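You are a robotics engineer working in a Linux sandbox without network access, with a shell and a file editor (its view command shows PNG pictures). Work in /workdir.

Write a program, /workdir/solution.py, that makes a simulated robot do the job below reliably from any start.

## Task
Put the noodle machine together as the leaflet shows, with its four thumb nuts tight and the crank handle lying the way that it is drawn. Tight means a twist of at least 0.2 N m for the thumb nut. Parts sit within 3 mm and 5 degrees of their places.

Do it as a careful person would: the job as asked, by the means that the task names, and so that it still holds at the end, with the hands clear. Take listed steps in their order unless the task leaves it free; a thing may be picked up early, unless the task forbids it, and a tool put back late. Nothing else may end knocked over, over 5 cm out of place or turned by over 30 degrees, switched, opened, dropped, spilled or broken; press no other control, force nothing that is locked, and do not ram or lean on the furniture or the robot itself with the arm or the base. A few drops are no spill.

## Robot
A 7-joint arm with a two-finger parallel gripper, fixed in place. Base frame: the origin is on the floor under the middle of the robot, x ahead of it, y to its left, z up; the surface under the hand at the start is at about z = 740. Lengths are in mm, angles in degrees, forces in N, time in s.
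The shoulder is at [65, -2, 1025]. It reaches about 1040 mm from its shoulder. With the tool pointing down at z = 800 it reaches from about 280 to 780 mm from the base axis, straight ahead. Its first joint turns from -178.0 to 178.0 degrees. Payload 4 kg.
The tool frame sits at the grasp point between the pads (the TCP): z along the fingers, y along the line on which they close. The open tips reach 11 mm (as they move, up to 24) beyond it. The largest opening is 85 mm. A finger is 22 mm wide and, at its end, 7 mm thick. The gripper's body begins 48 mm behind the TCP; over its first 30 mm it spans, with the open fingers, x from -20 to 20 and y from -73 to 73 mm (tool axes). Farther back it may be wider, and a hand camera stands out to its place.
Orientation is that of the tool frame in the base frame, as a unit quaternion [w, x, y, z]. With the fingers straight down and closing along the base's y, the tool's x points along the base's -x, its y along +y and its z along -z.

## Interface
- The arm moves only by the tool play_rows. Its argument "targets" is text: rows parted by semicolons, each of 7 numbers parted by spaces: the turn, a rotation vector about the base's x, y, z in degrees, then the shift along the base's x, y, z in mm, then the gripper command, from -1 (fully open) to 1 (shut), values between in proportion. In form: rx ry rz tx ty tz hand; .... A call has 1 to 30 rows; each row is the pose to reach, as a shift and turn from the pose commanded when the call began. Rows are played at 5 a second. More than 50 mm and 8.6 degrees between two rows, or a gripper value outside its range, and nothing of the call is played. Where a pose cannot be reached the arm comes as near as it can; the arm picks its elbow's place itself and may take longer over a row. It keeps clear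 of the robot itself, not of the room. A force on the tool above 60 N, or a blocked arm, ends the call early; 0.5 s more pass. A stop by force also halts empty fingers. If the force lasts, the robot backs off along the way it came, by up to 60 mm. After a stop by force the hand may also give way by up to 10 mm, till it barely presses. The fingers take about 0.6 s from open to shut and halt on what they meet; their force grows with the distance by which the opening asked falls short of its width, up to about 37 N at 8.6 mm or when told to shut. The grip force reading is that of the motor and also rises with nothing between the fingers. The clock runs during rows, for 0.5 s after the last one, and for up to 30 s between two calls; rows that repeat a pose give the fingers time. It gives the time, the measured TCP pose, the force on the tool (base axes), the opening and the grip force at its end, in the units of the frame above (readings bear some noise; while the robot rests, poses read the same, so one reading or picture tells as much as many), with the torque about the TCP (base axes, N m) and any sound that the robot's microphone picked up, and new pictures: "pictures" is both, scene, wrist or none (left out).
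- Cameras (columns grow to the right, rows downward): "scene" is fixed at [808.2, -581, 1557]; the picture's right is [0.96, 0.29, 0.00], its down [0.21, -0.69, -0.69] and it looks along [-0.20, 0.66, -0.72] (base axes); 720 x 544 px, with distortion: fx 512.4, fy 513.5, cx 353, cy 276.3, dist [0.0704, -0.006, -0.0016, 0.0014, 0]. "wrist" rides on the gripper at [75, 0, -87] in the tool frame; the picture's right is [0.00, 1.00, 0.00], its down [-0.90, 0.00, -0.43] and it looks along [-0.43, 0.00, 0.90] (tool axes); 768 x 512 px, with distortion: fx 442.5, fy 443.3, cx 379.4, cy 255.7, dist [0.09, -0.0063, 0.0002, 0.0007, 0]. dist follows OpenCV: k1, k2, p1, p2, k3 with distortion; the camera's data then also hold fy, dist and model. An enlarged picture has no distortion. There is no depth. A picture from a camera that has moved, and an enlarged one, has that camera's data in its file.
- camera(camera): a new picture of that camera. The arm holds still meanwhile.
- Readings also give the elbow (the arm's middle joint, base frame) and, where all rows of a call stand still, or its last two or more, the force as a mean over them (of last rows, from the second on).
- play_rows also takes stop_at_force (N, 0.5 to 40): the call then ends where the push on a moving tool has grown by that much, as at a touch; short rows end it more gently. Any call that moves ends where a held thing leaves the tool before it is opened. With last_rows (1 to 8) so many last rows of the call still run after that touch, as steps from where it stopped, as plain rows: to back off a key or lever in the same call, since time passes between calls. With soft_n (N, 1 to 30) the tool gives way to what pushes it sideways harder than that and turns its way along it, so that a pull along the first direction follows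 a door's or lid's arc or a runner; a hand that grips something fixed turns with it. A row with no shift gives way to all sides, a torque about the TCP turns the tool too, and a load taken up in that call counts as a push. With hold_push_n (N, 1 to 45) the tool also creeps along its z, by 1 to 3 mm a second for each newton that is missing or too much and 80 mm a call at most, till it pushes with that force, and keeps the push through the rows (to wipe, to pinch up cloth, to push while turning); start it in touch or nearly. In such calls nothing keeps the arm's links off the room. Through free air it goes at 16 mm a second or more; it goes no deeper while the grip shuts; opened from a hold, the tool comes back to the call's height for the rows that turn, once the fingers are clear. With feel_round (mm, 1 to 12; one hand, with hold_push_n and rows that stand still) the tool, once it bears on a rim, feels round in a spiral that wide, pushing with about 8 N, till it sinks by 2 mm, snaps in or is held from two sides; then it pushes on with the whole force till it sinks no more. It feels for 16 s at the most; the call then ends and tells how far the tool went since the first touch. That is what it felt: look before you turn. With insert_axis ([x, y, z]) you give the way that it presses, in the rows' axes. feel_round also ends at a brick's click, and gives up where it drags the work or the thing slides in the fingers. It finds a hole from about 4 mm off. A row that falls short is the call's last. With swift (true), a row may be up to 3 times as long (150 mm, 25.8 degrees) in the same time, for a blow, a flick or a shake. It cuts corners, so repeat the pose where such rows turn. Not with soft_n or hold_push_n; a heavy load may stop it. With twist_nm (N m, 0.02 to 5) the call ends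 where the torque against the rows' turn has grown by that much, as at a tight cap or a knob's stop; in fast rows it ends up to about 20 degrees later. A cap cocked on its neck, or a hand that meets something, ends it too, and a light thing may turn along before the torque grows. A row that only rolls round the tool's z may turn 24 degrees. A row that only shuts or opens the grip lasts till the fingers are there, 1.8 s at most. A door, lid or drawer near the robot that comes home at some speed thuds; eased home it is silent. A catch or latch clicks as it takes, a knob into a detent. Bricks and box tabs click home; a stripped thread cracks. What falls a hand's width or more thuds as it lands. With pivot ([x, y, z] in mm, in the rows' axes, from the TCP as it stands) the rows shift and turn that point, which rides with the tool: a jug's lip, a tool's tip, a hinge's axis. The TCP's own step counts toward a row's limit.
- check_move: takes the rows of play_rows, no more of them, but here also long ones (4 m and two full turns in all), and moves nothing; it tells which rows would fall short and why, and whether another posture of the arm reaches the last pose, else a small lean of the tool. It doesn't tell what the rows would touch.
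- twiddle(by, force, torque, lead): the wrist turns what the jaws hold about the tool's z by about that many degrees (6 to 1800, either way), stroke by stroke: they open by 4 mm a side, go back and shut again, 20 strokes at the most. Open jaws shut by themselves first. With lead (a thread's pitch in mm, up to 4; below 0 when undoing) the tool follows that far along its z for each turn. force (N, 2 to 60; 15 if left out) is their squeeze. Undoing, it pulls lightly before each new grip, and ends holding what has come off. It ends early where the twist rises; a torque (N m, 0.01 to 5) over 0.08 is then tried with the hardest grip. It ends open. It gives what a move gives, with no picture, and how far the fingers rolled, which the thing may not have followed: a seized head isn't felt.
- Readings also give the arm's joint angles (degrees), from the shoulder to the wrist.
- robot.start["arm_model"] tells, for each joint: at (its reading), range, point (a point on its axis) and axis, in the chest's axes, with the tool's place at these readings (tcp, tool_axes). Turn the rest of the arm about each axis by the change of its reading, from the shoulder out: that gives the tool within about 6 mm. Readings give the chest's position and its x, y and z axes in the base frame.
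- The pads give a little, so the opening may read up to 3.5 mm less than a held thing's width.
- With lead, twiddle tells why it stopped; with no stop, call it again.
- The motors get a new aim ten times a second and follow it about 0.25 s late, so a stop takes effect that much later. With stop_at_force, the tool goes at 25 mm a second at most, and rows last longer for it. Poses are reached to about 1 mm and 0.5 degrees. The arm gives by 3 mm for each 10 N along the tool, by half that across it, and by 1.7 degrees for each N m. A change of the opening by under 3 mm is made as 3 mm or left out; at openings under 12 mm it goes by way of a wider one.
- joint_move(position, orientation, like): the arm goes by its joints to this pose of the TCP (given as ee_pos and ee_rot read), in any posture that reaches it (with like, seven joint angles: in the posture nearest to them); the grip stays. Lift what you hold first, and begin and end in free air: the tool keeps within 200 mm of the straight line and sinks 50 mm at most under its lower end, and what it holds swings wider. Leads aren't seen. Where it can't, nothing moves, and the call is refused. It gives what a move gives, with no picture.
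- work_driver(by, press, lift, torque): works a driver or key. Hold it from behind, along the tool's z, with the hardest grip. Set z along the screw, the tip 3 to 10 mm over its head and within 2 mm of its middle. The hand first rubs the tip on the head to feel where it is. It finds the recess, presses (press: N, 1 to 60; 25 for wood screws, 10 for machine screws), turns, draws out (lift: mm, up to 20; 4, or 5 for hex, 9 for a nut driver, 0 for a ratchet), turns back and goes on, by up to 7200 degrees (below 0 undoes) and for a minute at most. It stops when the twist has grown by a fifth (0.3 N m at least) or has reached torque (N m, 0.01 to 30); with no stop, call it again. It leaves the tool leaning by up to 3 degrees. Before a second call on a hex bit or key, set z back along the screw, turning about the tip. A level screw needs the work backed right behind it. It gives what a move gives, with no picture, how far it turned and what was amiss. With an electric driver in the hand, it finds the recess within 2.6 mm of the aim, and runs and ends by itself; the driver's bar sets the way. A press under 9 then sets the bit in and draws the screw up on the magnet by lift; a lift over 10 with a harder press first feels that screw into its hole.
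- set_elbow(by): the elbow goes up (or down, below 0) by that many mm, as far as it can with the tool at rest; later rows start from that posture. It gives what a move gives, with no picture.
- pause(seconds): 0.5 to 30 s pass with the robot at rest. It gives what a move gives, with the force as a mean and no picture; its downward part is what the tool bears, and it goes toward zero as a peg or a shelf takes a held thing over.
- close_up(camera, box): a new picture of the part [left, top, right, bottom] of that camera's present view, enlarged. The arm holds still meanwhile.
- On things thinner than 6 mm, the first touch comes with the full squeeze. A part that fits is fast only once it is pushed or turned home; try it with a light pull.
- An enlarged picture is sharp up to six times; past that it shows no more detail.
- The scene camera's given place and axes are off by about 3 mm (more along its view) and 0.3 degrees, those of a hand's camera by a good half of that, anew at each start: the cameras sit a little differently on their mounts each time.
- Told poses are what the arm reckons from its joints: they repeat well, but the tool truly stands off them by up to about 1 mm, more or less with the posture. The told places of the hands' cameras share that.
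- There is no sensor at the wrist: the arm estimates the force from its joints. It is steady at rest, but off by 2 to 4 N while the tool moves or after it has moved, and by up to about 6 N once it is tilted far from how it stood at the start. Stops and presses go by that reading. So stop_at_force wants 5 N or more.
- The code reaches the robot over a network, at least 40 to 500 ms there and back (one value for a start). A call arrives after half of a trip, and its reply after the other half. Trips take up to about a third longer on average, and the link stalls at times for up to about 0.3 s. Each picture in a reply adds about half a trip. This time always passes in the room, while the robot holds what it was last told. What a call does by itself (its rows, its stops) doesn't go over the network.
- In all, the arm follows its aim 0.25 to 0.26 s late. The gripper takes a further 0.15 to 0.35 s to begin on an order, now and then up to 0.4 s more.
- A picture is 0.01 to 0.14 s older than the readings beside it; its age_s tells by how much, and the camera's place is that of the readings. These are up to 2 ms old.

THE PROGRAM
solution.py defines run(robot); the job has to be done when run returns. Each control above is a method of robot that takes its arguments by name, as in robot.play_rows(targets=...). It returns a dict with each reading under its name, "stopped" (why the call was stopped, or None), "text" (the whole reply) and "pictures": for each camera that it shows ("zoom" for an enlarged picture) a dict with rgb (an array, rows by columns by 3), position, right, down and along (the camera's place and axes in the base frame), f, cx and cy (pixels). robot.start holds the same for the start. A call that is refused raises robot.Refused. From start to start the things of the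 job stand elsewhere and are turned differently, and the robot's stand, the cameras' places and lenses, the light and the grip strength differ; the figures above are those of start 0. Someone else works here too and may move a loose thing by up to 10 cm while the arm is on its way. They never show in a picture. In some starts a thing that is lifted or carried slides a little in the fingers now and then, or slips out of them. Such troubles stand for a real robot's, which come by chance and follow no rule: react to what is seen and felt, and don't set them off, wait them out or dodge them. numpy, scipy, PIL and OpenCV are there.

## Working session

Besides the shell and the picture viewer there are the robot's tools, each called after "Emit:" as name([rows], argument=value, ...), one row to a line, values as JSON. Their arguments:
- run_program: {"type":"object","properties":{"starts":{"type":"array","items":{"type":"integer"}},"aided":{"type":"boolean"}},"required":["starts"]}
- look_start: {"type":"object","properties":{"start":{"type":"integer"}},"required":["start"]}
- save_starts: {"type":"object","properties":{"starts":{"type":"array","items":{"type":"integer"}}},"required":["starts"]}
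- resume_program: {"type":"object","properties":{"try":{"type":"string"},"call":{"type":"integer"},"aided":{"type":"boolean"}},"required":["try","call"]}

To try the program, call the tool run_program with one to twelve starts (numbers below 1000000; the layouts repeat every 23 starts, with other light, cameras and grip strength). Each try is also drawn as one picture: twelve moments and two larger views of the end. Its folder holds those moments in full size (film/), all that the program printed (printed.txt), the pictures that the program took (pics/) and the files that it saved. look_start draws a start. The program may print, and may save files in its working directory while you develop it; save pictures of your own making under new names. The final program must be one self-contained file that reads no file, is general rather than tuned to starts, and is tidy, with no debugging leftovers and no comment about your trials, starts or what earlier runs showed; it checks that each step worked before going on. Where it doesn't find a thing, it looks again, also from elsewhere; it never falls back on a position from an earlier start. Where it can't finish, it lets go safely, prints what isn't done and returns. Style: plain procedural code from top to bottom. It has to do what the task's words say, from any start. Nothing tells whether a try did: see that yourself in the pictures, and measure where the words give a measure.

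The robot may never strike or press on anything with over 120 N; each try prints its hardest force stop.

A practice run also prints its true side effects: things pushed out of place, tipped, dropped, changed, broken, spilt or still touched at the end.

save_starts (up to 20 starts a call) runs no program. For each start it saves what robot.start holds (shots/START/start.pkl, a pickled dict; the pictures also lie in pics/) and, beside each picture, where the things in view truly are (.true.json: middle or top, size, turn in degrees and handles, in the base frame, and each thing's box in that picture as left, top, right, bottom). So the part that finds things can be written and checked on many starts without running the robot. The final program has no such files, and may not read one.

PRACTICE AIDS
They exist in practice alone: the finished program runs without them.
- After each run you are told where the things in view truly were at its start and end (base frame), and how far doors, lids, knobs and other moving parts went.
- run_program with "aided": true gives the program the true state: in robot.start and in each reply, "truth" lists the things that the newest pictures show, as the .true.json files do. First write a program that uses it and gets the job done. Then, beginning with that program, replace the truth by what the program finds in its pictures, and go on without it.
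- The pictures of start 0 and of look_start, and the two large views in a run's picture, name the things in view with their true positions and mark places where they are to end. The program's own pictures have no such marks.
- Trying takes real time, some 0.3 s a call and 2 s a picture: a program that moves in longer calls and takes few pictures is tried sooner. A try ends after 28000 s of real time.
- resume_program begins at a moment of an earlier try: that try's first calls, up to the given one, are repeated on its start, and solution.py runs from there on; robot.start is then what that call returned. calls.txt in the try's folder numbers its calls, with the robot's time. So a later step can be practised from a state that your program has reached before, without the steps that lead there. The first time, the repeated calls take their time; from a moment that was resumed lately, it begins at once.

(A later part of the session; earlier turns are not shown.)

```bash
cd /workdir && cat src/a_geometry.py src/b_parts.py
```

```text
import itertools

import cv2
import numpy as np
from scipy import fft
from scipy.optimize import least_squares
from scipy.spatial import ConvexHull
from scipy.spatial.transform import Rotation

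# ---------------------------------------------------------------- poses and solids


def turn(vector):
    """Rotation matrix of a rotation vector in degrees."""
    return cv2.Rodrigues(np.radians(np.asarray(vector, float)))[0]


def turn_of(matrix):
    return Rotation.from_matrix(matrix[:3, :3]).as_rotvec(degrees=True)


def pose(x=0.0, y=0.0, z=0.0, yaw=0.0, pitch=0.0, roll=0.0):
    T = np.eye(4)
    T[:3, :3] = turn([0, 0, yaw]) @ turn([0, pitch, 0]) @ turn([roll, 0, 0])
    T[:3, 3] = x, y, z
    return T


def inverse(T):
    return np.linalg.inv(T)


def apply(T, points):
    return np.asarray(points, float) @ T[:3, :3].T + T[:3, 3]


def shifted(T, vector):
    out = T.copy()
    out[:3, 3] += vector
    return out


def nudge(step):
    """Pose of a small step: three shifts and a rotation vector."""
    T = np.eye(4)
    T[:3, :3] = turn(step[3:])
    T[:3, 3] = step[:3]
    return T


def step_of(T):
    return np.r_[T[:3, 3], turn_of(T)]


def heading(T, axis=0):
    return np.degrees(np.arctan2(T[1, axis], T[0, axis]))


def wrap(angle, period=360.0):
    return (angle + period / 2) % period - period / 2


def box(x0, x1, y0, y1, z0, z1):
    return np.array(list(itertools.product((x0, x1), (y0, y1), (z0, z1))), float)


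def slab(x0, x1, outline):
    """A convex (y, z) outline drawn out along x."""
    return np.array([(x, y, z) for x in (x0, x1) for y, z in outline], float)


def lathe(profile, x=0.0, y=0.0, sides=32):
    """A convex (radius, z) profile turned about an upright axis."""
    angles = np.arange(sides) * 2 * np.pi / sides
    grow = 1 / np.cos(np.pi / sides) ** 0.75
    return np.array([(x + grow * r * np.cos(a), y + grow * r * np.sin(a), z) for r, z in profile for a in angles])


def along_x(points, y=0.0, z=0.0):
    return points[:, [2, 0, 1]] + [0, y, z]


def mirrored(solids, axis):
    flip = np.ones(3)
    flip[axis] = -1
    return solids + [s * flip for s in solids]


def depth_in(shape, points):
    """How far each point lies inside the shape; below zero it is outside."""
    height = points @ shape['planes'][:, :3].T + shape['planes'][:, 3]
    return -np.maximum.reduceat(height, shape['first'], axis=1).min(axis=1)


def hull_shape(solids):
    planes = []
    for solid in solids:
        equations = ConvexHull(solid).equations
        planes.append(equations[np.unique(equations.round(3) + 0.0, axis=0, return_index=True)[1]])
    corners = np.vstack(solids)
    middle = (corners.min(0) + corners.max(0)) / 2
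    return {'solids': solids, 'planes': np.vstack(planes), 'first': np.cumsum([0] + [len(p) for p in planes[:-1]]),
            'low': corners.min(0), 'high': corners.max(0), 'middle': middle,
            'radius': np.linalg.norm(corners - middle, axis=1).max()}


def make_shape(solids, marks=(), spacing=2.0):
    """A union of convex solids, with points along its edges and along the closed lines marked on it."""
    shape = hull_shape(solids)
    lines, offset = [], 0
    for solid in solids:
        hull = ConvexHull(solid)
        for i, (corners, others) in enumerate(zip(hull.simplices, hull.neighbors)):
            for k, j in enumerate(others):
                n1, n2 = hull.equations[i, :3], hull.equations[j, :3]
                if j > i and n1 @ n2 < 0.9999:
                    lines.append((*(np.delete(corners, k) + offset), n1, n2, 0 if n1 @ n2 > 0.96 else 1))
        offset += len(solid)
    for mark in marks:
        lines += [(offset + k, offset + (k + 1) % len(mark), np.zeros(3), np.zeros(3), 2) for k in range(len(mark))]
        offset += len(mark)
    corners = np.vstack(list(solids) + list(marks))
    rows = []
    for a, b, n1, n2, kind in lines:
        length = np.linalg.norm(corners[b] - corners[a])
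        count = max(1, int(round(length / spacing)))
        rows += [(a, b, (k + 0.5) / count, *n1, *n2, kind, length / count) for k in range(count)]
    rows = np.array(rows)
    a, b = corners[rows[:, 0].astype(int)], corners[rows[:, 1].astype(int)]
    points = a + rows[:, 2:3] * (b - a)
    tangent = (b - a) / np.linalg.norm(b - a, axis=1)[:, None]
    side = np.cross(tangent, rows[:, 3:6])
    buried = sum(depth_in(shape, points + 0.2 * (np.cos(t) * rows[:, 3:6] + np.sin(t) * side)) > 0
                 for t in np.radians(np.arange(5, 360, 10)))
    kind = rows[:, 9]
    keep = (kind == 2) | (kind == 0) & (buried <= 18) | (kind == 1) & (abs(buried - 18) > 0) & (buried < 34)
    shape.update(points=points[keep], tangent=tangent[keep], n1=rows[keep, 3:6], n2=rows[keep, 6:9],
                 sharp=kind[keep] > 0, length=rows[keep, 10], source=rows[keep, :3])
    return shape


def blocked(shape, T, points, eye):
    """Which points the shape, standing at T, hides from the eye."""
    back = inverse(T)
    points, eye = apply(back, points), apply(back, eye)
    rays = eye - points
    reach = np.linalg.norm(rays, axis=1)
    rays /= reach[:, None]
    near = np.linalg.norm(np.cross(shape['middle'] - points, rays), axis=1) < shape['radius']
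    out = np.zeros(len(points), bool)
    if near.any():
        planes = shape['planes'].astype(np.float32)
        height = points[near].astype(np.float32) @ planes[:, :3].T + planes[:, 3] + 0.08
        slope = rays[near].astype(np.float32) @ planes[:, :3].T
        slope[slope == 0] = 1e-9
        cross = -height / slope
        enter = np.maximum.reduceat(np.where(slope < 0, cross, 0), shape['first'], axis=1)
        leave = np.minimum.reduceat(np.where(slope > 0, cross, np.inf), shape['first'], axis=1)
        out[near] = ((leave > np.maximum(enter, 0) + 0.05) & (enter < reach[near, None])).any(axis=1)
    return out


# ---------------------------------------------------------------- the parts, each standing on z = 0

TABLE = 740.0
STUDS = [(x, y) for x in (-75, 75) for y in (-24.5, 24.5)]
SOCKET = (128, 0, 58)
CRADLE_NOTCHES = [('smooth roller', -92.9, 23.8), ('smooth roller', -22.9, 23.8),
                  ('ribbed roller', 40.9, 21.8), ('ribbed roller', 96.9, 21.8)]


def ring(radius, x, y, z):
    return lathe([(radius, z)], x, y, 20)


def frame_shape():
    """The origin lies under the smooth rollers, x runs along them to the gearbox, y to the chute."""
    wall = [box(69, 81, -112, 105, 14, 32), box(69, 81, -112, -12.5, 32, 44), box(69, 81, 12.5, 105, 32, 70),
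            slab(69, 81, [(-112, 44), (-87.4, 44), (-87.4, 70), (-89.1, 74), (-112, 74)]),
            slab(69, 81, [(-78.6, 44), (-61.4, 44), (-61.4, 70), (-63.1, 74), (-76.9, 74), (-78.6, 70)]),
            slab(69, 81, [(-52.6, 44), (-12.5, 44), (-12.5, 74), (-50.9, 74), (-52.6, 70)]),
            box(69, 81, -36, -12.5, 74, 107), box(69, 81, 12.5, 36, 70, 107)]
    wall += mirrored([np.vstack([box(69, 81, 12.5, 36, 107, 107), box(70.7, 79.3, 14.2, 36, 111, 111)])[::2],
                      lathe([(3, 111), (3, 131), (2, 133)], 75, 24.5, 24)], 1)
    wall += [lathe([(3, z), (3, z + 8), (1.3, z + 12)], 75, y, 24) for y, z in ((-100, 74), (72, 70))]
    rest = [box(-99.5, 134.5, -129.3, 107.3, 0, 13.5), box(101.3, 128, -19.8, 19.8, 13.5, 75.8),
            box(-69, 69, -127.7, -123.9, 13.5, 19), box(-69, 69, -35.1, -31.3, 13.5, 19)]
    marks = [along_x(ring(r, 0, 0, SOCKET[0] + 0.2), 0, SOCKET[2]) for r in (6.5, 10.5)]
    return make_shape(mirrored(wall, 0) + rest, marks, 3.0)


def block_shape():
    horn = slab(-10.8, 10.8, [(6.4, 20), (12, 20), (12, 39), (8.4, 39), (6.4, 35)])
    flange = np.array([(x, y, z) for y in (12, 17) for x, z in ((10.8, 0), (10.8, 39), (6.8, 39), (6.8, 3), (8.3, 0))])
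    return make_shape(mirrored([horn] + mirrored([flange], 0), 1) + [box(-10.8, 10.8, -12, 12, 0, 20)], (), 1.2)


def catcher_shape():
    rims = mirrored([box(64.4, 66.9, -42.9, 42.9, 2.5, 14)], 0) + mirrored([box(-64.4, 64.4, 40.4, 42.9, 2.5, 14)], 1)
    return make_shape([box(-66.9, 66.9, -42.9, 42.9, 0, 2.5), box(-19.7, 19.7, -43, -38.3, 14, 35.6)] + rims)


def crank_shape():
    """The origin lies where the square shaft leaves the hub."""
    shaft = np.vstack([box(-23, 0.2, -3.9, 3.9, 5.1, 12.9), box(-25.5, -25.5, -2.5, 2.5, 6.5, 11.5)[:4]])
    handle = along_x(lathe([(7, 15), (9, 19), (9, 66), (7, 70)]), -65, 9)
    return make_shape([shaft, box(0.2, 16.8, -8.75, 8.75, 0.6, 17.4), box(8.15, 14.85, -72.5, -8.75, 2.6, 15.4), handle], (), 1.5)


def roller_shape(*profiles):
    """The origin lies on the axis, midway between the bearings."""
    return make_shape([along_x(lathe(profile, sides=24)) for profile in profiles])


def cradle_shape():
    posts = [(-118.6, -99.5), (-86.3, -29.5), (-16.3, 36.3), (45.5, 92.4), (101.6, 118.6)]
    rail = [box(70, 79.8, -118.6, 118.6, 0, 18)] + [box(70, 79.8, a, b, 18, 26.3) for a, b in posts]
    return make_shape(mirrored(rail, 0) + [box(-70, 70, y - 6.3, y + 6.3, 0, 3.7) for y in (-58, 69)], (), 3.0)


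def leaflet_shape():
    """The origin lies in the middle of the board's foot; the board leans back along y."""
    lean = pose(roll=60)
    panels = [(-201.5 + 80.7 * k, -122 + 80.7 * k, 8 + 88 * row, 94.5 + 88 * row) for k in range(5) for row in (1, 2)]
    panels += [(-201.5, -122, 8, 94.5), (-121, 39.5, 8, 94.5), (40.5, 201, 8, 94.5)]
    marks = [apply(lean, [(a, c, 0.2), (b, c, 0.2), (b, d, 0.2), (a, d, 0.2)]) for a, b, c, d in panels]
    return make_shape([slab(-210, 210, [(0, 0), (148.5, 257.2), (150, 256), (3, 0)])], marks, 10.0)


SHAPES = {
    'leaflet': leaflet_shape(),
    'frame': frame_shape(),
    'cradle': cradle_shape(),
    'catcher': catcher_shape(),
    'ribbed roller': roller_shape([(4, -85.5), (4, 85.5)], [(5, -67.8), (7, -66.2), (7, 66.2), (5, 67.8)], [(10, -53), (10, 53)],
                                  *[[(12, side * x), (12, side * (x + 3))] for side in (-1, 1) for x in range(3, 54, 6)]),
    'smooth roller': roller_shape([(5.9, -89.5), (5.9, 98.1)], [(6, -63.4), (9.4, -60.6), (9.4, 60.6), (6, 63.4)],
                                  [(18.85, -53.4), (18.85, 53.4)], [(20, 88), (20, 95.6)]),
    'bearing block': block_shape(),
    'clamp bar': make_shape([box(-9.9, 9.9, -35.9, 35.9, 0, 9.9)], [ring(3.75, 0, y, 9.9) for y in (-24.5, 24.5)], 1.2),
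    'thumb nut': make_shape([lathe([(12.55, 3.8), (12.55, 14.9)]), lathe([(8, 0), (8, 3.8)])], [ring(3.0, 0, 0, 14.9)], 1.2),
    'finger guard': make_shape([box(-83.9, 83.9, -20.9, 20.9, 0, 3.1), lathe([(7.5, 3.1), (7.5, 18)]),
                                lathe([(7.5, 18), (8.8, 19.5), (8.8, 21), (7, 23.8)])], [ring(3.7, x, 0, 3.1) for x in (-75, 75)]),
    'feed chute': make_shape([box(-84, 84, -32, 32, 0, 3)] + mirrored([box(54, 57, -32, 32, 3, 24)], 0),
                             [ring(3.7, x, 0, 3) for x in (-75, 75)]),
    'crank handle': crank_shape(),
}


# ---------------------------------------------------------------- the hand, in the tool frame

WRIST_CAMERA = pose(75, 0, -87) @ pose(pitch=-25.43) @ pose(yaw=90)
HANDS = {}


def tip_length(width):
    """How far the finger tips reach beyond the grasp point at this opening."""
    return 11 + 0.96 * (np.sqrt(57.15 ** 2 - (width / 2 - 4.9) ** 2) - 43.04)


def skin(solid, spacing):
    """Points spread over the surface of a convex solid."""
    points = []
    for a, b, c in solid[ConvexHull(solid).simplices]:
        count = int(max(np.linalg.norm(b - a), np.linalg.norm(c - a), np.linalg.norm(c - b)) / spacing) + 1
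        u, v = np.mgrid[:count + 1, :count + 1].reshape(2, -1, 1) / count
        points.append((a + u * (b - a) + v * (c - a))[(u + v)[:, 0] < 1.0001])
    points = np.vstack([solid] + points)
    return np.vstack([solid, points[np.unique(np.floor(points / spacing), axis=0, return_index=True)[1]]])


def hand_shape(width):
    width = int(round(np.clip(width, 0, 85)))
    if width not in HANDS:
        y, z = width / 2, tip_length(width)
        fingers = mirrored([box(-11, 11, y, y + 7, z - 37.5, z), box(-9, 9, y + 7, y + 13.5, z - 40, z - 4),
                            slab(-14, 14, [(y + 1, z - 38), (y + 14, z - 36), (y + 32, z - 43), (y + 34, z - 52), (y + 1, z - 52)]),
                            slab(-20, 20, [(y, z - 43), (y + 13, z - 40), (20, -90), (7, -82)]),
                            slab(-12, 12, [(y + 20, z - 48), (y + 33, z - 48), (68, -60 - 0.45 * width), (30, -95)])], 1)
        body = [box(-20, 20, -20, 20, -80, -50), lathe([(30, -68), (38, -85), (38, -180)], sides=12),
                apply(WRIST_CAMERA, box(-14, 14, -14, 14, -30, -2)), box(30, 79, -46, 46, -175, -120),
                box(-57, -33, -18, 18, -122, -84), lathe([(46, -180), (46, -350)], sides=12)]
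        HANDS[width] = hull_shape(fingers)
        HANDS[width]['skin'] = np.vstack([skin(s, 3.5) for s in fingers + body[:1]] + [skin(s, 7) for s in body[1:5]]
                                         + [skin(body[5], 18)])
    return HANDS[width]


def clearance(points, things, enough=25.0):
    """The least distance from the points to the things, up to enough."""
    least = enough
    for shape, T in things:
        local = apply(inverse(T), points)
        local = local[((local > shape['low'] - least) & (local < shape['high'] + least)).all(1)]
        if len(local):
            least = min(least, -depth_in(shape, local).max())
    return least
```

```bash
cd /workdir && cat src/c_vision.py src/c_wsearch.py src/d_arm.py
```

```text
# ---------------------------------------------------------------- fitting shapes to pictures


def make_view(picture):
    """A picture with its camera's pose, its lens and its colour gradients."""
    T = np.eye(4)
    T[:3, :3] = Rotation.from_matrix(np.column_stack([picture[k] for k in ('right', 'down', 'along')])).as_matrix()
    T[:3, 3] = picture['position']
    smooth = cv2.GaussianBlur(picture['rgb'].astype(np.float32), (0, 0), 0.8)
    toned = 16 * np.sqrt(smooth + 12)
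    gx = cv2.Sobel(toned, cv2.CV_32F, 1, 0, scale=0.125)
    gy = cv2.Sobel(toned, cv2.CV_32F, 0, 1, scale=0.125)
    tensor = np.dstack([(gx * gx).mean(2), (gx * gy).mean(2), (gy * gy).mean(2)])
    grain = float(np.sqrt(np.percentile(tensor[..., 0] + tensor[..., 2], 30)))
    return {'told': T, 'T': T, 'rgb': smooth, 'tensor': tensor, 'grain': max(grain, 0.25), 'hand': [],
            'lens': (picture['f'], picture.get('fy', picture['f']), picture['cx'], picture['cy']),
            'dist': np.array(picture.get('dist', np.zeros(5)), float)}


def project(view, points):
    local = (points - view['T'][:3, 3]) @ view['T'][:3, :3]
    depth = np.maximum(local[..., 2], 1.0)
    x, y = np.clip(local[..., 0] / depth, -1.5, 1.5), np.clip(local[..., 1] / depth, -1.5, 1.5)
    k, (fx, fy, cx, cy) = view['dist'], view['lens']
    r2 = x * x + y * y
    gain = 1 + k[0] * r2 + k[1] * r2 * r2
    return np.stack([cx + fx * (x * gain + 2 * k[2] * x * y + k[3] * (r2 + 2 * x * x)),
                     cy + fy * (y * gain + k[2] * (r2 + 2 * y * y) + 2 * k[3] * x * y)], -1)


def on_plane(view, pixels, z):
    fx, fy, cx, cy = view['lens']
    lens = np.array([[fx, 0, cx], [0, fy, cy], [0, 0, 1]])
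    flat = cv2.undistortPoints(np.asarray(pixels, float).reshape(-1, 1, 2), lens, view['dist'])[:, 0]
    rays = np.c_[flat, np.ones(len(flat))] @ view['T'][:3, :3].T
    return view['T'][:3, 3] + rays * ((z - view['T'][2, 3]) / np.minimum(rays[:, 2], -1e-3))[:, None]


def in_picture(view, pixels, margin=4):
    rows, columns = view['rgb'].shape[:2]
    return ((pixels > margin) & (pixels < [columns - 1 - margin, rows - 1 - margin])).all(-1)


def read(image, pixels, how=cv2.INTER_LINEAR):
    pixels = pixels.astype(np.float32)
    return cv2.remap(image, pixels[..., 0], pixels[..., 1], how, borderMode=cv2.BORDER_REPLICATE)


def visible_edges(shape, T, view, others=()):
    """Indices of the shape's edge points that the view shows."""
    eye = view['T'][:3, 3]
    sight = apply(inverse(T), eye) - shape['points']
    outline = (shape['n1'] * sight).sum(1) * (shape['n2'] * sight).sum(1) < 0
    across = np.linalg.norm(np.cross(shape['tangent'], sight), axis=1) > 0.25 * np.linalg.norm(sight, axis=1)
    points = apply(T, shape['points'])
    index = np.flatnonzero((shape['sharp'] | outline) & across & in_picture(view, project(view, points)))
    for blocker, place in [(shape, T), *view['hand'], *others]:
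        index = index[~blocked(blocker, place, points[index], eye)]
    return index


def edge_profiles(shape, T, view, index, span):
    """Edge strength across each projected edge point, in steps of half a pixel."""
    points = apply(T, shape['points'][index])
    pixels = project(view, points)
    run = project(view, points + 0.1 * shape['tangent'][index] @ T[:3, :3].T) - pixels
    scale = np.linalg.norm(run, axis=1)
    run /= scale[:, None]
    normal = run[:, ::-1] * [1, -1]
    offsets = np.arange(-2 * span, 2 * span + 1) / 2
    line = pixels[:, None] + offsets[:, None] * normal[:, None]
    tensor = sum(read(view['tensor'], line + k * run[:, None], cv2.INTER_CUBIC) for k in (-1, 0, 1)) / 3
    nx, ny = normal[:, :1], normal[:, 1:]
    over = tensor[..., 0] * nx * nx + 2 * tensor[..., 1] * nx * ny + tensor[..., 2] * ny * ny
    lengthwise = tensor[..., 0] + tensor[..., 2] - over
    strength = np.sqrt(np.maximum(over, 0))
    pure = np.maximum(strength - 1.5 * np.sqrt(np.maximum(lengthwise, 0)) - view['grain'], 0)
    before, here, after = strength[:, :-2], strength[:, 1:-1], strength[:, 2:]
    peak = (here > before) & (here >= after) & in_picture(view, line[:, 1:-1], 2)
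    where = offsets[1:-1] + 0.25 * (before - after) / np.minimum(before + after - 2 * here, -1e-6) * peak
    worth = peak * pure[:, 1:-1] / (pure[:, 1:-1] + 1.0 + 2 * view['grain'])
    weight = np.minimum(1.0, 10 * scale * shape['length'][index] / 4)
    return {'points': points, 'pixels': pixels, 'normal': normal, 'where': where, 'worth': worth, 'weight': weight,
            'slack': np.clip(view['lens'][0] / np.linalg.norm(points - view['T'][:3, 3], axis=1) / 2.2, 1, 2)}


def nearest_edges(profile, width):
    """The best edge near each point: its offset in pixels and how much it counts."""
    merit = profile['worth'] * np.exp(-0.5 * (profile['where'] / (width * profile['slack'][:, None])) ** 2)
    best = merit.argmax(1)[:, None]
    return np.take_along_axis(profile['where'], best, 1)[:, 0], np.take_along_axis(merit, best, 1)[:, 0]


def sensitivity(view, profile, pivot):
    """Pixels across each edge for each mm and degree that the shape moves in the pivot's axes."""
    local = apply(inverse(pivot), profile['points'])
    moved = [project(view, apply(pivot @ nudge(0.02 * step), local)) for step in np.eye(6)]
    return np.column_stack([((m - profile['pixels']) * profile['normal']).sum(1) / 0.02 for m in moved])


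def coarse_step(shape, T, views, indices, pivot, reach):
    """The step within the given reach (mm and degrees in the pivot's axes) that lays most edges on edges."""
    free = np.flatnonzero(reach)
    slopes = [sensitivity(v, edge_profiles(shape, T, v, i, 2), pivot)[:, free] for v, i in zip(views, indices)]
    typical = np.percentile(abs(np.vstack(slopes)), 80, axis=0) * reach[free]
    pitch = max(1.2, (np.prod(2 * typical + 1) / 6000) ** (1 / len(free)))
    axes = [np.linspace(-r, r, 2 * int(np.ceil(t / pitch)) + 1) for r, t in zip(reach[free], typical)]
    grid = np.stack(np.meshgrid(*axes), -1).reshape(-1, len(free)).astype(np.float32)
    score = np.zeros(len(grid))
    for view, index, slope in zip(views, indices, slopes):
        pick = np.linspace(0, len(index) - 1, min(len(index), 500)).astype(int)
        span = int(min(90, (abs(slope) @ reach[free]).max())) + 3
        profile = edge_profiles(shape, T, view, index[pick], span)
        near = profile['worth'].astype(np.float32)
        for k in range(1, int(3 * pitch) + 1):
            fade = profile['worth'] * np.exp(-0.5 * (k / (1.5 * pitch)) ** 2)
            near[:, k:] = np.maximum(near[:, k:], fade[:, :-k])
            near[:, :-k] = np.maximum(near[:, :-k], fade[:, k:])
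        near = (near - 0.5 * near.mean(1, keepdims=True)) * profile['weight'][:, None]
        column = np.clip(np.rint(2 * grid @ slope[pick].T.astype(np.float32)).astype(int) + 2 * span - 1, 0, 4 * span - 2)
        score += near[np.arange(len(pick)), column].sum(1)
    step = np.zeros(6)
    step[free] = grid[np.argmax(score * (1 - 0.03 * ((grid / reach[free]) ** 2).sum(1)))]
    return step


def refine(shape, local, views, pivot, step, spread, others):
    """Draw the shape's edges onto the nearest edges in the views, ever more narrowly."""
    stiffness = np.diag(1 / np.square(spread, dtype=float))
    for stage, width in enumerate((2.5, 1.8, 1.3, 1.0, 0.8, 0.8)):
        now = pivot @ nudge(step)
        if stage in (0, 2):
            indices = [visible_edges(shape, now @ local, view, others) for view in views]
        matrix, vector, found, total = stiffness.copy(), -stiffness @ step, 0.0, 5.0
        for view, index in zip(views, indices):
            if len(index) > 5:
                profile = edge_profiles(shape, now @ local, view, index, int(4.5 * width) + 1)
                offset, merit = nearest_edges(profile, width)
                slope = sensitivity(view, profile, now)
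                weight = merit * profile['weight'] / profile['slack'] ** 2
                matrix += slope.T @ (slope * weight[:, None])
                vector += slope.T @ (offset * weight)
                found += merit @ profile['weight']
                total += profile['weight'].sum()
        step = step + np.linalg.solve(matrix, vector)
    return pivot @ nudge(step) @ local, found / total


def fit(shape, T, views, spread, reach=None, pivot=None, others=()):
    """Fit the shape's pose to the views. Returns it with the share of its edges that lie on edges.

    spread says how far each of the six motions may go, and reach how far to search, both in the pivot's axes.
    """
    pivot = T if pivot is None else pivot
    seen = [(view, visible_edges(shape, T, view, others)) for view in views]
    views, indices = [v for v, i in seen if len(i) > 5], [i for v, i in seen if len(i) > 5]
    best = refine(shape, inverse(pivot) @ T, views, pivot, np.zeros(6), spread, others)
    if views and reach is not None:
        step = coarse_step(shape, T, views, indices, pivot, np.array(reach, float))
        if abs(step - step_of(inverse(pivot) @ best[0] @ inverse(T) @ pivot)).max() > 0.6:
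            other = refine(shape, inverse(pivot) @ T, views, pivot, step, spread, others)
            if other[1] > 1.05 * best[1]:
                return other
    return best


# ---------------------------------------------------------------- searching the table

CELL = 2.0
ON_TABLE = [5, 5, 0.1, 0.02, 0.02, 5]
YAW_PERIOD = {'thumb nut': 1, 'bearing block': 180, 'clamp bar': 180, 'finger guard': 180, 'feed chute': 180,
              'ribbed roller': 180}


def edge_directions(view):
    if 'directions' not in view:
        strength = np.sqrt(view['tensor'][..., 0] + view['tensor'][..., 2]) + 1e-6
        worth = np.maximum(strength - view['grain'], 0)
        worth /= worth + 1.0 + 2 * view['grain']
        view['directions'] = view['tensor'] * (worth / strength ** 2)[..., None]
    return view['directions']


def edge_map(views, grid, z, blockers):
    """The views' edges laid on a level plane, each as a complex number: its strength at twice its direction."""
    total, count = np.zeros(grid.shape[:2], np.complex64), np.zeros(grid.shape[:2], np.float32)
    coarse = np.dstack([grid[2::5, 2::5], np.full(grid[2::5, 2::5].shape[:2], z)])
    for view in views:
        pixels = project(view, coarse).astype(np.float32)
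        shown = in_picture(view, pixels)
        for shape, T in view['hand'] + blockers:
            shown[shown] = ~blocked(shape, T, coarse[shown], view['T'][:3, 3])
        if not shown.any():
            continue
        by_row, by_column = np.gradient(pixels, axis=(0, 1))
        scale = np.median(np.linalg.norm(by_column[shown], axis=1)) / 5
        pixels, a, b, shown = (cv2.resize(m.astype(np.float32), grid.shape[1::-1]) for m in (pixels, by_column, by_row, shown))
        xx, xy, yy = np.moveaxis(read(cv2.GaussianBlur(edge_directions(view), (0, 0), 0.5 * scale), pixels), 2, 0)
        aa, ab, bb = (xx * p[..., 0] * q[..., 0] + xy * (p[..., 0] * q[..., 1] + p[..., 1] * q[..., 0]) + yy * p[..., 1] * q[..., 1]
                      for p, q in ((a, a), (a, b), (b, b)))
        weight = (shown > 0.9) * min(scale, 2.0)
        total += weight * (xx + yy) * (aa - bb + 2j * ab) / (aa + bb + 1e-9)
        count += weight
    return total / np.maximum(count + 0.5, 2)


def search_area(views, middle, reach, blockers=()):
    ticks = CELL * np.arange(-10 * np.ceil(reach / CELL / 10), 10 * np.ceil(reach / CELL / 10))
    return {'views': views, 'grid': np.dstack(np.meshgrid(middle[0] + ticks, middle[1] + ticks)), 'blockers': list(blockers), 'maps': {}}


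def candidates(name, rest, search, count):
    """Likely poses of a part that rests in the given way: the peaks of its edges' match, seen from above."""
    shape = SHAPES[name]
    points, tangent = apply(rest, shape['points']), shape['tangent'] @ rest[:3, :3].T
    up1, up2 = shape['n1'] @ rest[2, :3], shape['n2'] @ rest[2, :3]
    shown = np.where(shape['sharp'], (np.maximum(up1, up2) > 0.5) | (abs(shape['n1']).sum(1) == 0), up1 * up2 <= 0)
    shown &= (abs(tangent[:, 2]) < 0.3) & ~blocked(shape, rest, points, np.array([0, 0, 5000.0]))
    points, weight = points[shown], shape['length'][shown]
    facing = np.arctan2(tangent[shown, 0], -tangent[shown, 1])
    weight = weight / np.sqrt((np.cos(2 * (facing - facing[:, None])) > 0) @ weight)
    weight /= weight.sum()
    levels = TABLE + 4 * np.round(points[:, 2] / 4 - 0.01) + 0.5
    grid, maps, size = search['grid'], search['maps'], len(search['grid'])
    layers = [z for z in np.unique(levels) if weight[levels == z].sum() > 0.04]
    for z in layers:
        if z not in maps:
            maps[z] = fft.fft2(edge_map(search['views'], grid, z, search['blockers']))
    period = YAW_PERIOD.get(name, 360)
    yaws = np.linspace(0, period, int(period / np.clip(200 / np.hypot(*points[:, :2].T).max(), 2, 10)) or 1, endpoint=False)
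    if name == 'leaflet':
        yaws = yaws[abs(wrap(yaws + 90 - np.degrees(np.arctan2(*grid[size // 2, size // 2, ::-1])))) < 65]
    best, best_yaw = np.full((size, size), -1.0), np.zeros((size, size))
    for yaw in yaws:
        cells = np.rint(points @ turn([0, 0, yaw])[:2].T / CELL).astype(int) % size
        spectrum = 0
        for z in layers:
            kernel, on = np.zeros((size, size), np.complex64), levels == z
            np.add.at(kernel, (cells[on, 1], cells[on, 0]), weight[on] * np.exp(2j * (facing[on] + np.radians(yaw))))
            spectrum = spectrum + maps[z] * fft.fft2(kernel).conj()
        match = fft.ifft2(spectrum).real
        best_yaw[match > best] = yaw
        best = np.maximum(best, match)
    apart = 41 if name == 'leaflet' else 7
    rows, columns = np.nonzero(best == cv2.dilate(best, np.ones((apart, apart), np.uint8)))
    order = np.argsort(-best[rows, columns])[:count]
    return [pose(*grid[r, c], TABLE, best_yaw[r, c]) @ rest for r, c in zip(rows[order], columns[order])]


# ---------------------------------------------------------------- the arm

STATE = {}
UPPER_ARM, FOREARM, WRIST_TO_TCP = 420.8, 314.4, 309.5
FULL_STRETCH = 723.0
DOWN = pose(roll=180)


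class Trouble(Exception):
    """A step did not work."""


def take_reading(reply):
    w, x, y, z = reply['ee_rot']
    tool = np.eye(4)
    tool[:3, :3] = Rotation.from_quat([x, y, z, w]).as_matrix()
    tool[:3, 3] = reply['ee_pos']
    STATE.update(reply=reply, tool=tool, width=reply['grip_width'])
    return reply


def wrist_from_shoulder(T):
    return T[:3, 3] - WRIST_TO_TCP * T[:3, 2] - STATE['shoulder']


def joints_for(T):
    """Joint angles for a tool pose with the elbow straight up; None where the arm does not get there."""
    wrist = wrist_from_shoulder(T)
    span = np.linalg.norm(wrist)
    if not 260 < span <= FULL_STRETCH + 0.5 or np.hypot(*wrist[:2]) < 170:
        return None
    azimuth = np.degrees(np.arctan2(wrist[1], wrist[0]))
    elbow = 180 - np.degrees(np.arccos((UPPER_ARM ** 2 + FOREARM ** 2 - span ** 2) / (2 * UPPER_ARM * FOREARM)))
    raised = np.arccos((UPPER_ARM ** 2 + span ** 2 - FOREARM ** 2) / (2 * UPPER_ARM * span))
    shoulder = np.degrees(np.arccos(wrist[2] / span) - raised)
    M = (pose(yaw=azimuth, pitch=shoulder + elbow).T @ T @ pose(yaw=180))[:3, :3]
    side = 1 if M[0, 2] >= 0 else -1
    bend = side * np.degrees(np.arccos(np.clip(M[2, 2], -1, 1)))
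    roll = -np.degrees(np.arctan2(side * M[1, 2], side * M[0, 2]))
    twist = -np.degrees(np.arctan2(side * M[2, 1], -side * M[2, 0]))
    if abs(bend) > 110 or abs(twist) > 166:
        return None
    return np.array([azimuth, shoulder, 0, elbow, roll, bend, twist])


def strain(T):
    """How awkward a pose is for the arm."""
    q = joints_for(T)
    if q is None:
        return np.inf
    return (max(0, abs(q[6]) - 110) / 40) ** 2 + (max(0, 25 - q[5]) / 10) ** 2 + (max(0, 42 - q[3]) / 14) ** 2


def to_polar(T, twist_near):
    """A tool pose as azimuth, radius, height, lean (two numbers) and twist, seen from the arm's first axis."""
    offset = T[:3, 3] - STATE['shoulder']
    azimuth = np.degrees(np.arctan2(offset[1], offset[0]))
    R = turn([0, 0, -azimuth]) @ T[:3, :3]
    axis = np.cross([0, 0, -1], R[:, 2])
    lean = axis * np.degrees(np.arctan2(np.linalg.norm(axis), -R[2, 2])) / max(np.linalg.norm(axis), 1e-9)
    twist = twist_near + wrap(heading(turn(-lean) @ R) - twist_near)
    return np.array([azimuth, np.hypot(*offset[:2]), T[2, 3], lean[0], lean[1], twist])


def from_polar(polar):
    azimuth, radius, height, lean_x, lean_y, twist = polar
    base = pose(*STATE['shoulder'][:2], 0, azimuth) @ pose(radius, 0, height)
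    return base @ nudge([0, 0, 0, lean_x, lean_y, 0]) @ pose(yaw=twist) @ DOWN


def within_reach(T):
    """The pose, drawn toward the robot as far as the arm's length asks."""
    wrist = wrist_from_shoulder(T)
    radius = np.hypot(*wrist[:2])
    excess = radius - np.sqrt(max(FULL_STRETCH ** 2 - wrist[2] ** 2, 1.0))
    return shifted(T, [*(-max(excess, 0) * wrist[:2] / radius), 0])


def grip_command(width):
    return float(np.clip(1 - 2 * width / 85.0, -1, 1))


def between(A, B, share):
    T = shifted(A, share * (B[:3, 3] - A[:3, 3]))
    T[:3, :3] = turn(share * turn_of(B[:3, :3] @ A[:3, :3].T)) @ A[:3, :3]
    return T


def play(rows, **options):
    """Play tool poses as rows, in calls of up to thirty rows and under half a turn, until a call is stopped."""
    base, lines = STATE['tool'], []
    for number, T in enumerate(rows, 1):
        turned = turn_of(T[:3, :3] @ base[:3, :3].T)
        lines.append(' '.join('%.3f' % value for value in (*turned, *(T[:3, 3] - base[:3, 3]), STATE['grip'])))
        if number == len(rows) or len(lines) == 30 or np.linalg.norm(turned) > 140:
            if take_reading(STATE['robot'].play_rows(targets='; '.join(lines), **options))['stopped']:
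                break
            base, lines = T, []
    return STATE['reply']


def follow(path, pace=44.0, **options):
    """Go through the poses at up to pace mm a row, gently at both ends."""
    path = [STATE['tool']] + list(path)
    legs = [max(np.linalg.norm(B[:3, 3] - A[:3, 3]) / pace, np.linalg.norm(turn_of(B @ inverse(A))) / 8.0, 1e-6)
            for A, B in zip(path, path[1:])]
    marks = np.r_[0, np.cumsum(legs)]
    steps = np.ones(int(np.ceil(marks[-1])) + (2 if marks[-1] > 1 else 0))
    if len(steps) > 2:
        steps[[0, -1]] = 0.4
    places = np.interp(np.cumsum(steps) / steps.sum() * marks[-1], marks, np.arange(len(path)))
    rows = [between(path[min(int(p), len(legs) - 1)], path[min(int(p) + 1, len(legs))], p - min(int(p), len(legs) - 1)) for p in places]
    return play(rows, **options)


def pose_error(T):
    return np.linalg.norm(T[:3, 3] - STATE['tool'][:3, 3]), np.linalg.norm(turn_of(T @ inverse(STATE['tool'])))


def settle(T, distance=0.25, angle=0.15):
    """Trim the tool onto a pose that it nearly has."""
    for _ in range(3):
        off, turned = pose_error(T)
        if off < distance and turned < angle:
            return
        follow([T])


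def set_opening(width):
    STATE['grip'] = grip_command(width)
    return play([STATE['tool']] * 2)


def route(goal, height, inward):
    """Poses that go up to the height, round the robot, and down to the goal."""
    q = joints_for(goal)
    a = to_polar(STATE['tool'], STATE['reply']['joint angles'][6])
    b = to_polar(goal, 0 if q is None else q[6])
    top_a, top_b = a.copy(), b.copy()
    top_a[2], top_b[2] = max(a[2], height), max(b[2], height)
    path = []
    for p, r, bulge in ((a, top_a, 0), (top_a, top_b, inward), (top_b, b, 0)):
        count = int(np.max(abs(r - p) / [2.0, 20, 20, 5, 5, 8]) + bulge / 10) + 1
        for share in np.arange(1, count + 1) / count:
            path.append(within_reach(from_polar(p + share * (r - p) - [0, bulge * np.sin(np.pi * share), 0, 0, 0, 0])))
    return path[:-1] + [goal]
```

```bash
cd /workdir && cat src/e_plan.py
```

```text
# ---------------------------------------------------------------- choosing grasps and ways

THINGS = []
UPRIGHT = np.eye(4)
DROPS = (0, 3, 6, 10, 15)
ENTRY = {'catcher': 13, 'ribbed roller': 35, 'smooth roller': 24, 'clamp bar': 27, 'thumb nut': 17, 'finger guard': 17, 'feed chute': 17}
HALF_TURNS = [pose(), pose(yaw=180)]
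ROLLS = [pose(roll=a) for a in (0, 15, -15, 30, -30, 38, -38, 45, -45)]
SYMMETRIES = {'catcher': [pose()], 'crank handle': [pose()], 'smooth roller': ROLLS[:5],
              'ribbed roller': [r @ h for r in ROLLS for h in HALF_TURNS],
              'thumb nut': [pose(yaw=a) for a in range(0, 360, 30)]}

# Where to take each part: x, y, the direction in which the jaws close, the width, heights for the finger tips, a cost.
HOLDS = {
    'catcher': [(0, -40.6, 90, 4.8, (17, 21), 0), (0, -40.6, 0, 39.4, (16, 20), 1.5)]
    + [(x, y, 0, 2.5, (4,), 4) for x in (-65.65, 65.65) for y in (-20, 0, 20)]
    + [(x, 41.65, 90, 2.5, (4,), 3) for x in (-35, 0, 35)] + [(x, -41.65, 90, 2.5, (4,), 4) for x in (-45, 45)],
    'ribbed roller': [(0, 0, 90, 24.4, (-8, -5), 0)],
    'smooth roller': [(4, 0, 90, 37.7, (-12, -8), 0)],
    'bearing block': [(0, 0, 0, 21.6, (16, 22, 27, 30), 0), (0, 0, 90, 34, (16,), 1)],
    'clamp bar': [(0, 0, 0, 19.8, (1.5, 3.5), 0), (0, 0, 90, 71.8, (1.5, 3), 0.3)],
    'thumb nut': [(0, 0, a, 25.3, (4,), 0) for a in range(0, 180, 30)],
    'finger guard': [(0, 0, a, 17.6, (6,), 0.2 * (a != 90)) for a in range(0, 180, 15)],
    'feed chute': [(x, y, 0, 3, (5,), abs(y) / 15) for x in (-55.5, 55.5) for y in (-15, 0, 15)]
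    + [(x, 0, 90, 64, (1.5,), 1) for x in (-55.5, 55.5)],
    'crank handle': [(11.5, y, 0, 7, (2,), abs(y + 36) / 10) for y in (-36, -28, -42)] + [(42, -65.5, 90, 18, (2,), 3)],
}


def add_thing(name, T=None, on=None):
    """List a thing; until it has a pose it counts as lost. What lies on another thing goes where that goes."""
    THINGS.append({'name': name, 'shape': SHAPES[name], 'T': T, 'on': on, 'lost': T is None})
    return THINGS[-1]


def move_thing(thing, T):
    for other in THINGS:
        if other['on'] is thing:
            other.update(T=T @ inverse(thing['T']) @ other['T'], lost=False)
    thing.update(T=T, lost=False)


def lose(thing):
    for other in THINGS:
        other['lost'] |= other is thing or other['on'] is thing


def named(name):
    return [thing for thing in THINGS if thing['name'] == name]


def obstacles(*left_out):
    left_out += (STATE['held'],)
    return [(t['shape'], t['T']) for t in THINGS if not t['lost'] and not any(t is other for other in left_out)]


def skin_of(shape):
    if 'skin' not in shape:
        shape['skin'] = np.vstack([skin(solid, 5) for solid in shape['solids']])
    return shape['skin']


def grasps_of(name):
    """The tool's poses in the part's axes, leaning about the line on which the jaws close."""
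    grasps = []
    for x, y, closing, width, floors, cost in HOLDS[name]:
        for flip, lean, (rank, floor) in itertools.product((0, 180), (0, 8, 16, 24, 32, 40, 47), enumerate(floors)):
            sine = np.sin(np.radians(lean))
            G = pose(x, y, floor, closing - 90 + flip) @ pose(8 * sine, 0, 11 * sine, pitch=-lean) @ DOWN @ pose(z=-tip_length(width))
            grasps.append({'G': G, 'width': width, 'lean': lean, 'cost': cost + 0.4 * rank + (lean / 30) ** 2,
                           'direct': cost < 3 and not (name == 'thumb nut' and lean)})
    return grasps


def room(T, width, things, way=(0, 0, 1)):
    """The hand's least distance from the things as it comes along the way to this pose."""
    points, least = apply(T, hand_shape(width)['skin']), 5.0
    for distance in (0, 8, 20, 40, 70):
        least = clearance(points + distance * np.array(way), things, least)
        if least < 0.7:
            return 0.0
    return least


def crowding(gap):
    return (max(0.0, 4 - gap) / 1.6) ** 2 if gap > 0 else np.inf


def look_pose(T):
    return T @ pose(z=-70)


def rate_pick(thing, grasp):
    """The cost of taking the thing with this grasp, and how far to open for it."""
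    T, width, others = thing['T'] @ grasp['G'], grasp['width'], obstacles(thing)
    if apply(T, hand_shape(width)['skin'])[:, 2].min() < TABLE + 0.7 or joints_for(look_pose(T)) is None:
        return np.inf, None
    best = 0.0, None
    for margin in (10, 7, 5, 3.5):
        opening = float(np.clip(width + 2 * margin, 14, 85))
        if min(margin, 5) > best[0]:
            best = max(best, (min(margin, room(T, opening, others + [(thing['shape'], thing['T'])])), opening), key=lambda b: b[0])
    if best[0] and clearance(apply(look_pose(T), hand_shape(85)['skin']), others) < 8:
        return np.inf, None
    return crowding(best[0]), best[1]


def release_width(width):
    return float(np.clip(width + 5, 14, 85))


def way_out(T):
    """The steepest way up that runs along the pads."""
    way = np.array([0, 0, 1.0]) - T[2, 1] * T[:3, 1]
    return way / np.linalg.norm(way)


def rate_place(thing, T, width, drops):
    """The cost of letting go with the tool at T, and how far above it the hand has to stay."""
    best = np.inf, None
    for drop in drops:
        if drop / 3 < best[0]:
            ways = [(0, 0, 1)] + [way_out(T) * 0.3] * bool(abs(T[2, 1]) > 0.1)
            cost = drop / 3 + crowding(min(room(shifted(T, [0, 0, drop]), release_width(width), obstacles(thing), way) for way in ways))
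            best = min(best, (cost, drop), key=lambda b: b[0])
    return best


def arrival_strain(T, entry):
    return max(strain(T), strain(shifted(T, entry)))


def plan_move(thing, goals, staging, limit):
    """The cheapest grasp with which the thing can be taken and brought to one of the goals (pose, cost, entry)."""
    options = []
    for grasp in grasps_of(thing['name']):
        cost = grasp['cost'] + strain(thing['T'] @ grasp['G']) if staging or grasp['direct'] else np.inf
        if cost < limit:
            options += [(cost + extra + arrival_strain(goal @ grasp['G'], entry), grasp, goal) for goal, extra, entry in goals]
    best = None
    for cost, grasp, goal in sorted(options, key=lambda option: option[0]):
        if cost >= limit:
            break
        if 'opening' not in grasp:
            grasp['crowding'], grasp['opening'] = rate_pick(thing, grasp)
        if cost + grasp['crowding'] < limit:
            more, drop = rate_place(thing, goal @ grasp['G'], grasp['width'], DROPS[:1] if staging else DROPS)
            if cost + grasp['crowding'] + more < limit:
                limit = cost + grasp['crowding'] + more
                best = dict(grasp, goal=goal, drop=drop, total=limit, staging=staging)
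    return best


def entry_of(name, place):
    """From where, in the frame's axes, a part goes straight to its place: there it still hangs free of the machine."""
    return np.array([31.0, 0, 0] if name == 'crank handle' else [0, 0, ENTRY.get(name, 116 - place[2])], float)


def goals_for(name, place):
    """The poses in which a part sits rightly at its place. A nut may be set on slightly askew where the arm is short."""
    F = named('frame')[0]['T']
    T, entry = F @ pose(*place), F[:3, :3] @ entry_of(name, place)
    goals = [(T @ S, (abs(S[2, 1]) * 1.5) ** 2, entry) for S in SYMMETRIES.get(name, HALF_TURNS)]
    if name == 'thumb nut':
        outward = pose(*T[:3, 3], to_polar(T, 0)[0])
        goals += [(outward @ pose(pitch=-lean) @ inverse(outward) @ G, 2 * lean, entry) for G, _, _ in goals for lean in (1.5, 3)]
    return goals


def outline_cells(points):
    return cv2.convexHull(np.rint((points[:, :2] + 1200) / 4).astype(np.int32))


def free_spots(thing, rest):
    """Poses (with a cost) in which the part would stand free among the job's things, within easy reach."""
    inside, free = np.zeros((600, 600), np.uint8), np.ones((600, 600), np.uint8)
    cv2.fillConvexPoly(inside, outline_cells(STATE['work area']), 1)
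    for shape, T in obstacles(thing):
        cv2.fillConvexPoly(free, outline_cells(apply(T, np.vstack(shape['solids']))), 0)
    gaps = 4 * cv2.distanceTransform(free, cv2.DIST_L2, 3)
    rows, columns = 4 * np.array(np.nonzero(inside[::4, ::4]))
    radius = np.hypot(4 * columns - 1200 - STATE['shoulder'][0], 4 * rows - 1200 - STATE['shoulder'][1])
    rows, columns = rows[abs(radius - 600) < 270], columns[abs(radius - 600) < 270]
    spots = []
    for yaw in range(0, 360, 20):
        T = pose(yaw=yaw) @ rest
        T[:2, 3] -= apply(T, thing['shape']['middle'])[:2]
        cells = np.unique(np.rint(apply(T, skin_of(thing['shape']))[:, :2] / 4).astype(int), axis=0)
        gap = gaps[rows[:, None] + cells[:, 1], columns[:, None] + cells[:, 0]].min(1)
        support = inside[rows[:, None] + cells[:, 1], columns[:, None] + cells[:, 0]].mean(1)
        places = np.c_[4 * columns - 1200, 4 * rows - 1200, np.full(len(rows), TABLE)]
        costs = (np.maximum(50 - gap, 0) / 22) ** 2 + 12 * (1 - support) + np.linalg.norm(places - thing['T'][:3, 3], axis=1) / 400
        spots.append([(shifted(T, places[i]), costs[i]) for i in np.argsort(costs)[:400:2] if gap[i] >= 8 and support[i] > 0.75])
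    return spots


def plan_staging(thing, goals, limit):
    """A move to a free spot from which the part can then go to one of the goals."""
    usable = []
    for grasp in grasps_of(thing['name']):
        if grasp['direct']:
            cost, goal = min(((extra + arrival_strain(goal @ grasp['G'], entry), goal) for goal, extra, entry in goals),
                             key=lambda option: option[0])
            if cost + grasp['cost'] < limit:
                usable.append((cost + grasp['cost'] + rate_place(thing, goal @ grasp['G'], grasp['width'], DROPS)[0], grasp['G']))
    usable = sorted(usable, key=lambda u: u[0])[:8]
    spots = []
    for same_yaw in free_spots(thing, UPRIGHT) if usable else []:
        rated = [(T, extra + min(cost + strain(T @ G) for cost, G in usable), [0, 0, 40]) for T, extra in same_yaw]
        spots += [spot for spot in sorted(rated, key=lambda spot: spot[1])[:12:3] if spot[1] < limit]
    for _ in range(6):
        plan = plan_move(thing, spots, True, limit + 10)
        if plan is None:
            return None
        was, thing['T'] = thing['T'], plan['goal']
        onward = plan_move(thing, goals, False, limit)
        thing['T'] = was
        if onward:
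            return plan
        spots = [spot for spot in spots if spot[0] is not plan['goal']]
    return None


def choose_move(things, goals):
    """Which of the things to take, and how: straight to a goal where that goes well, else by way of a free spot."""
    plans = [(plan_move(thing, goals, False, 16.0), thing) for thing in things]
    plan, thing = min(plans, key=lambda p: p[0]['total'] if p[0] else np.inf)
    if plan is None or plan['total'] > 9:
        for other in things:
            staged = plan_staging(other, goals, plan['total'] - 4 if plan else 16.0)
            if staged:
                return other, staged
    return thing, plan
```

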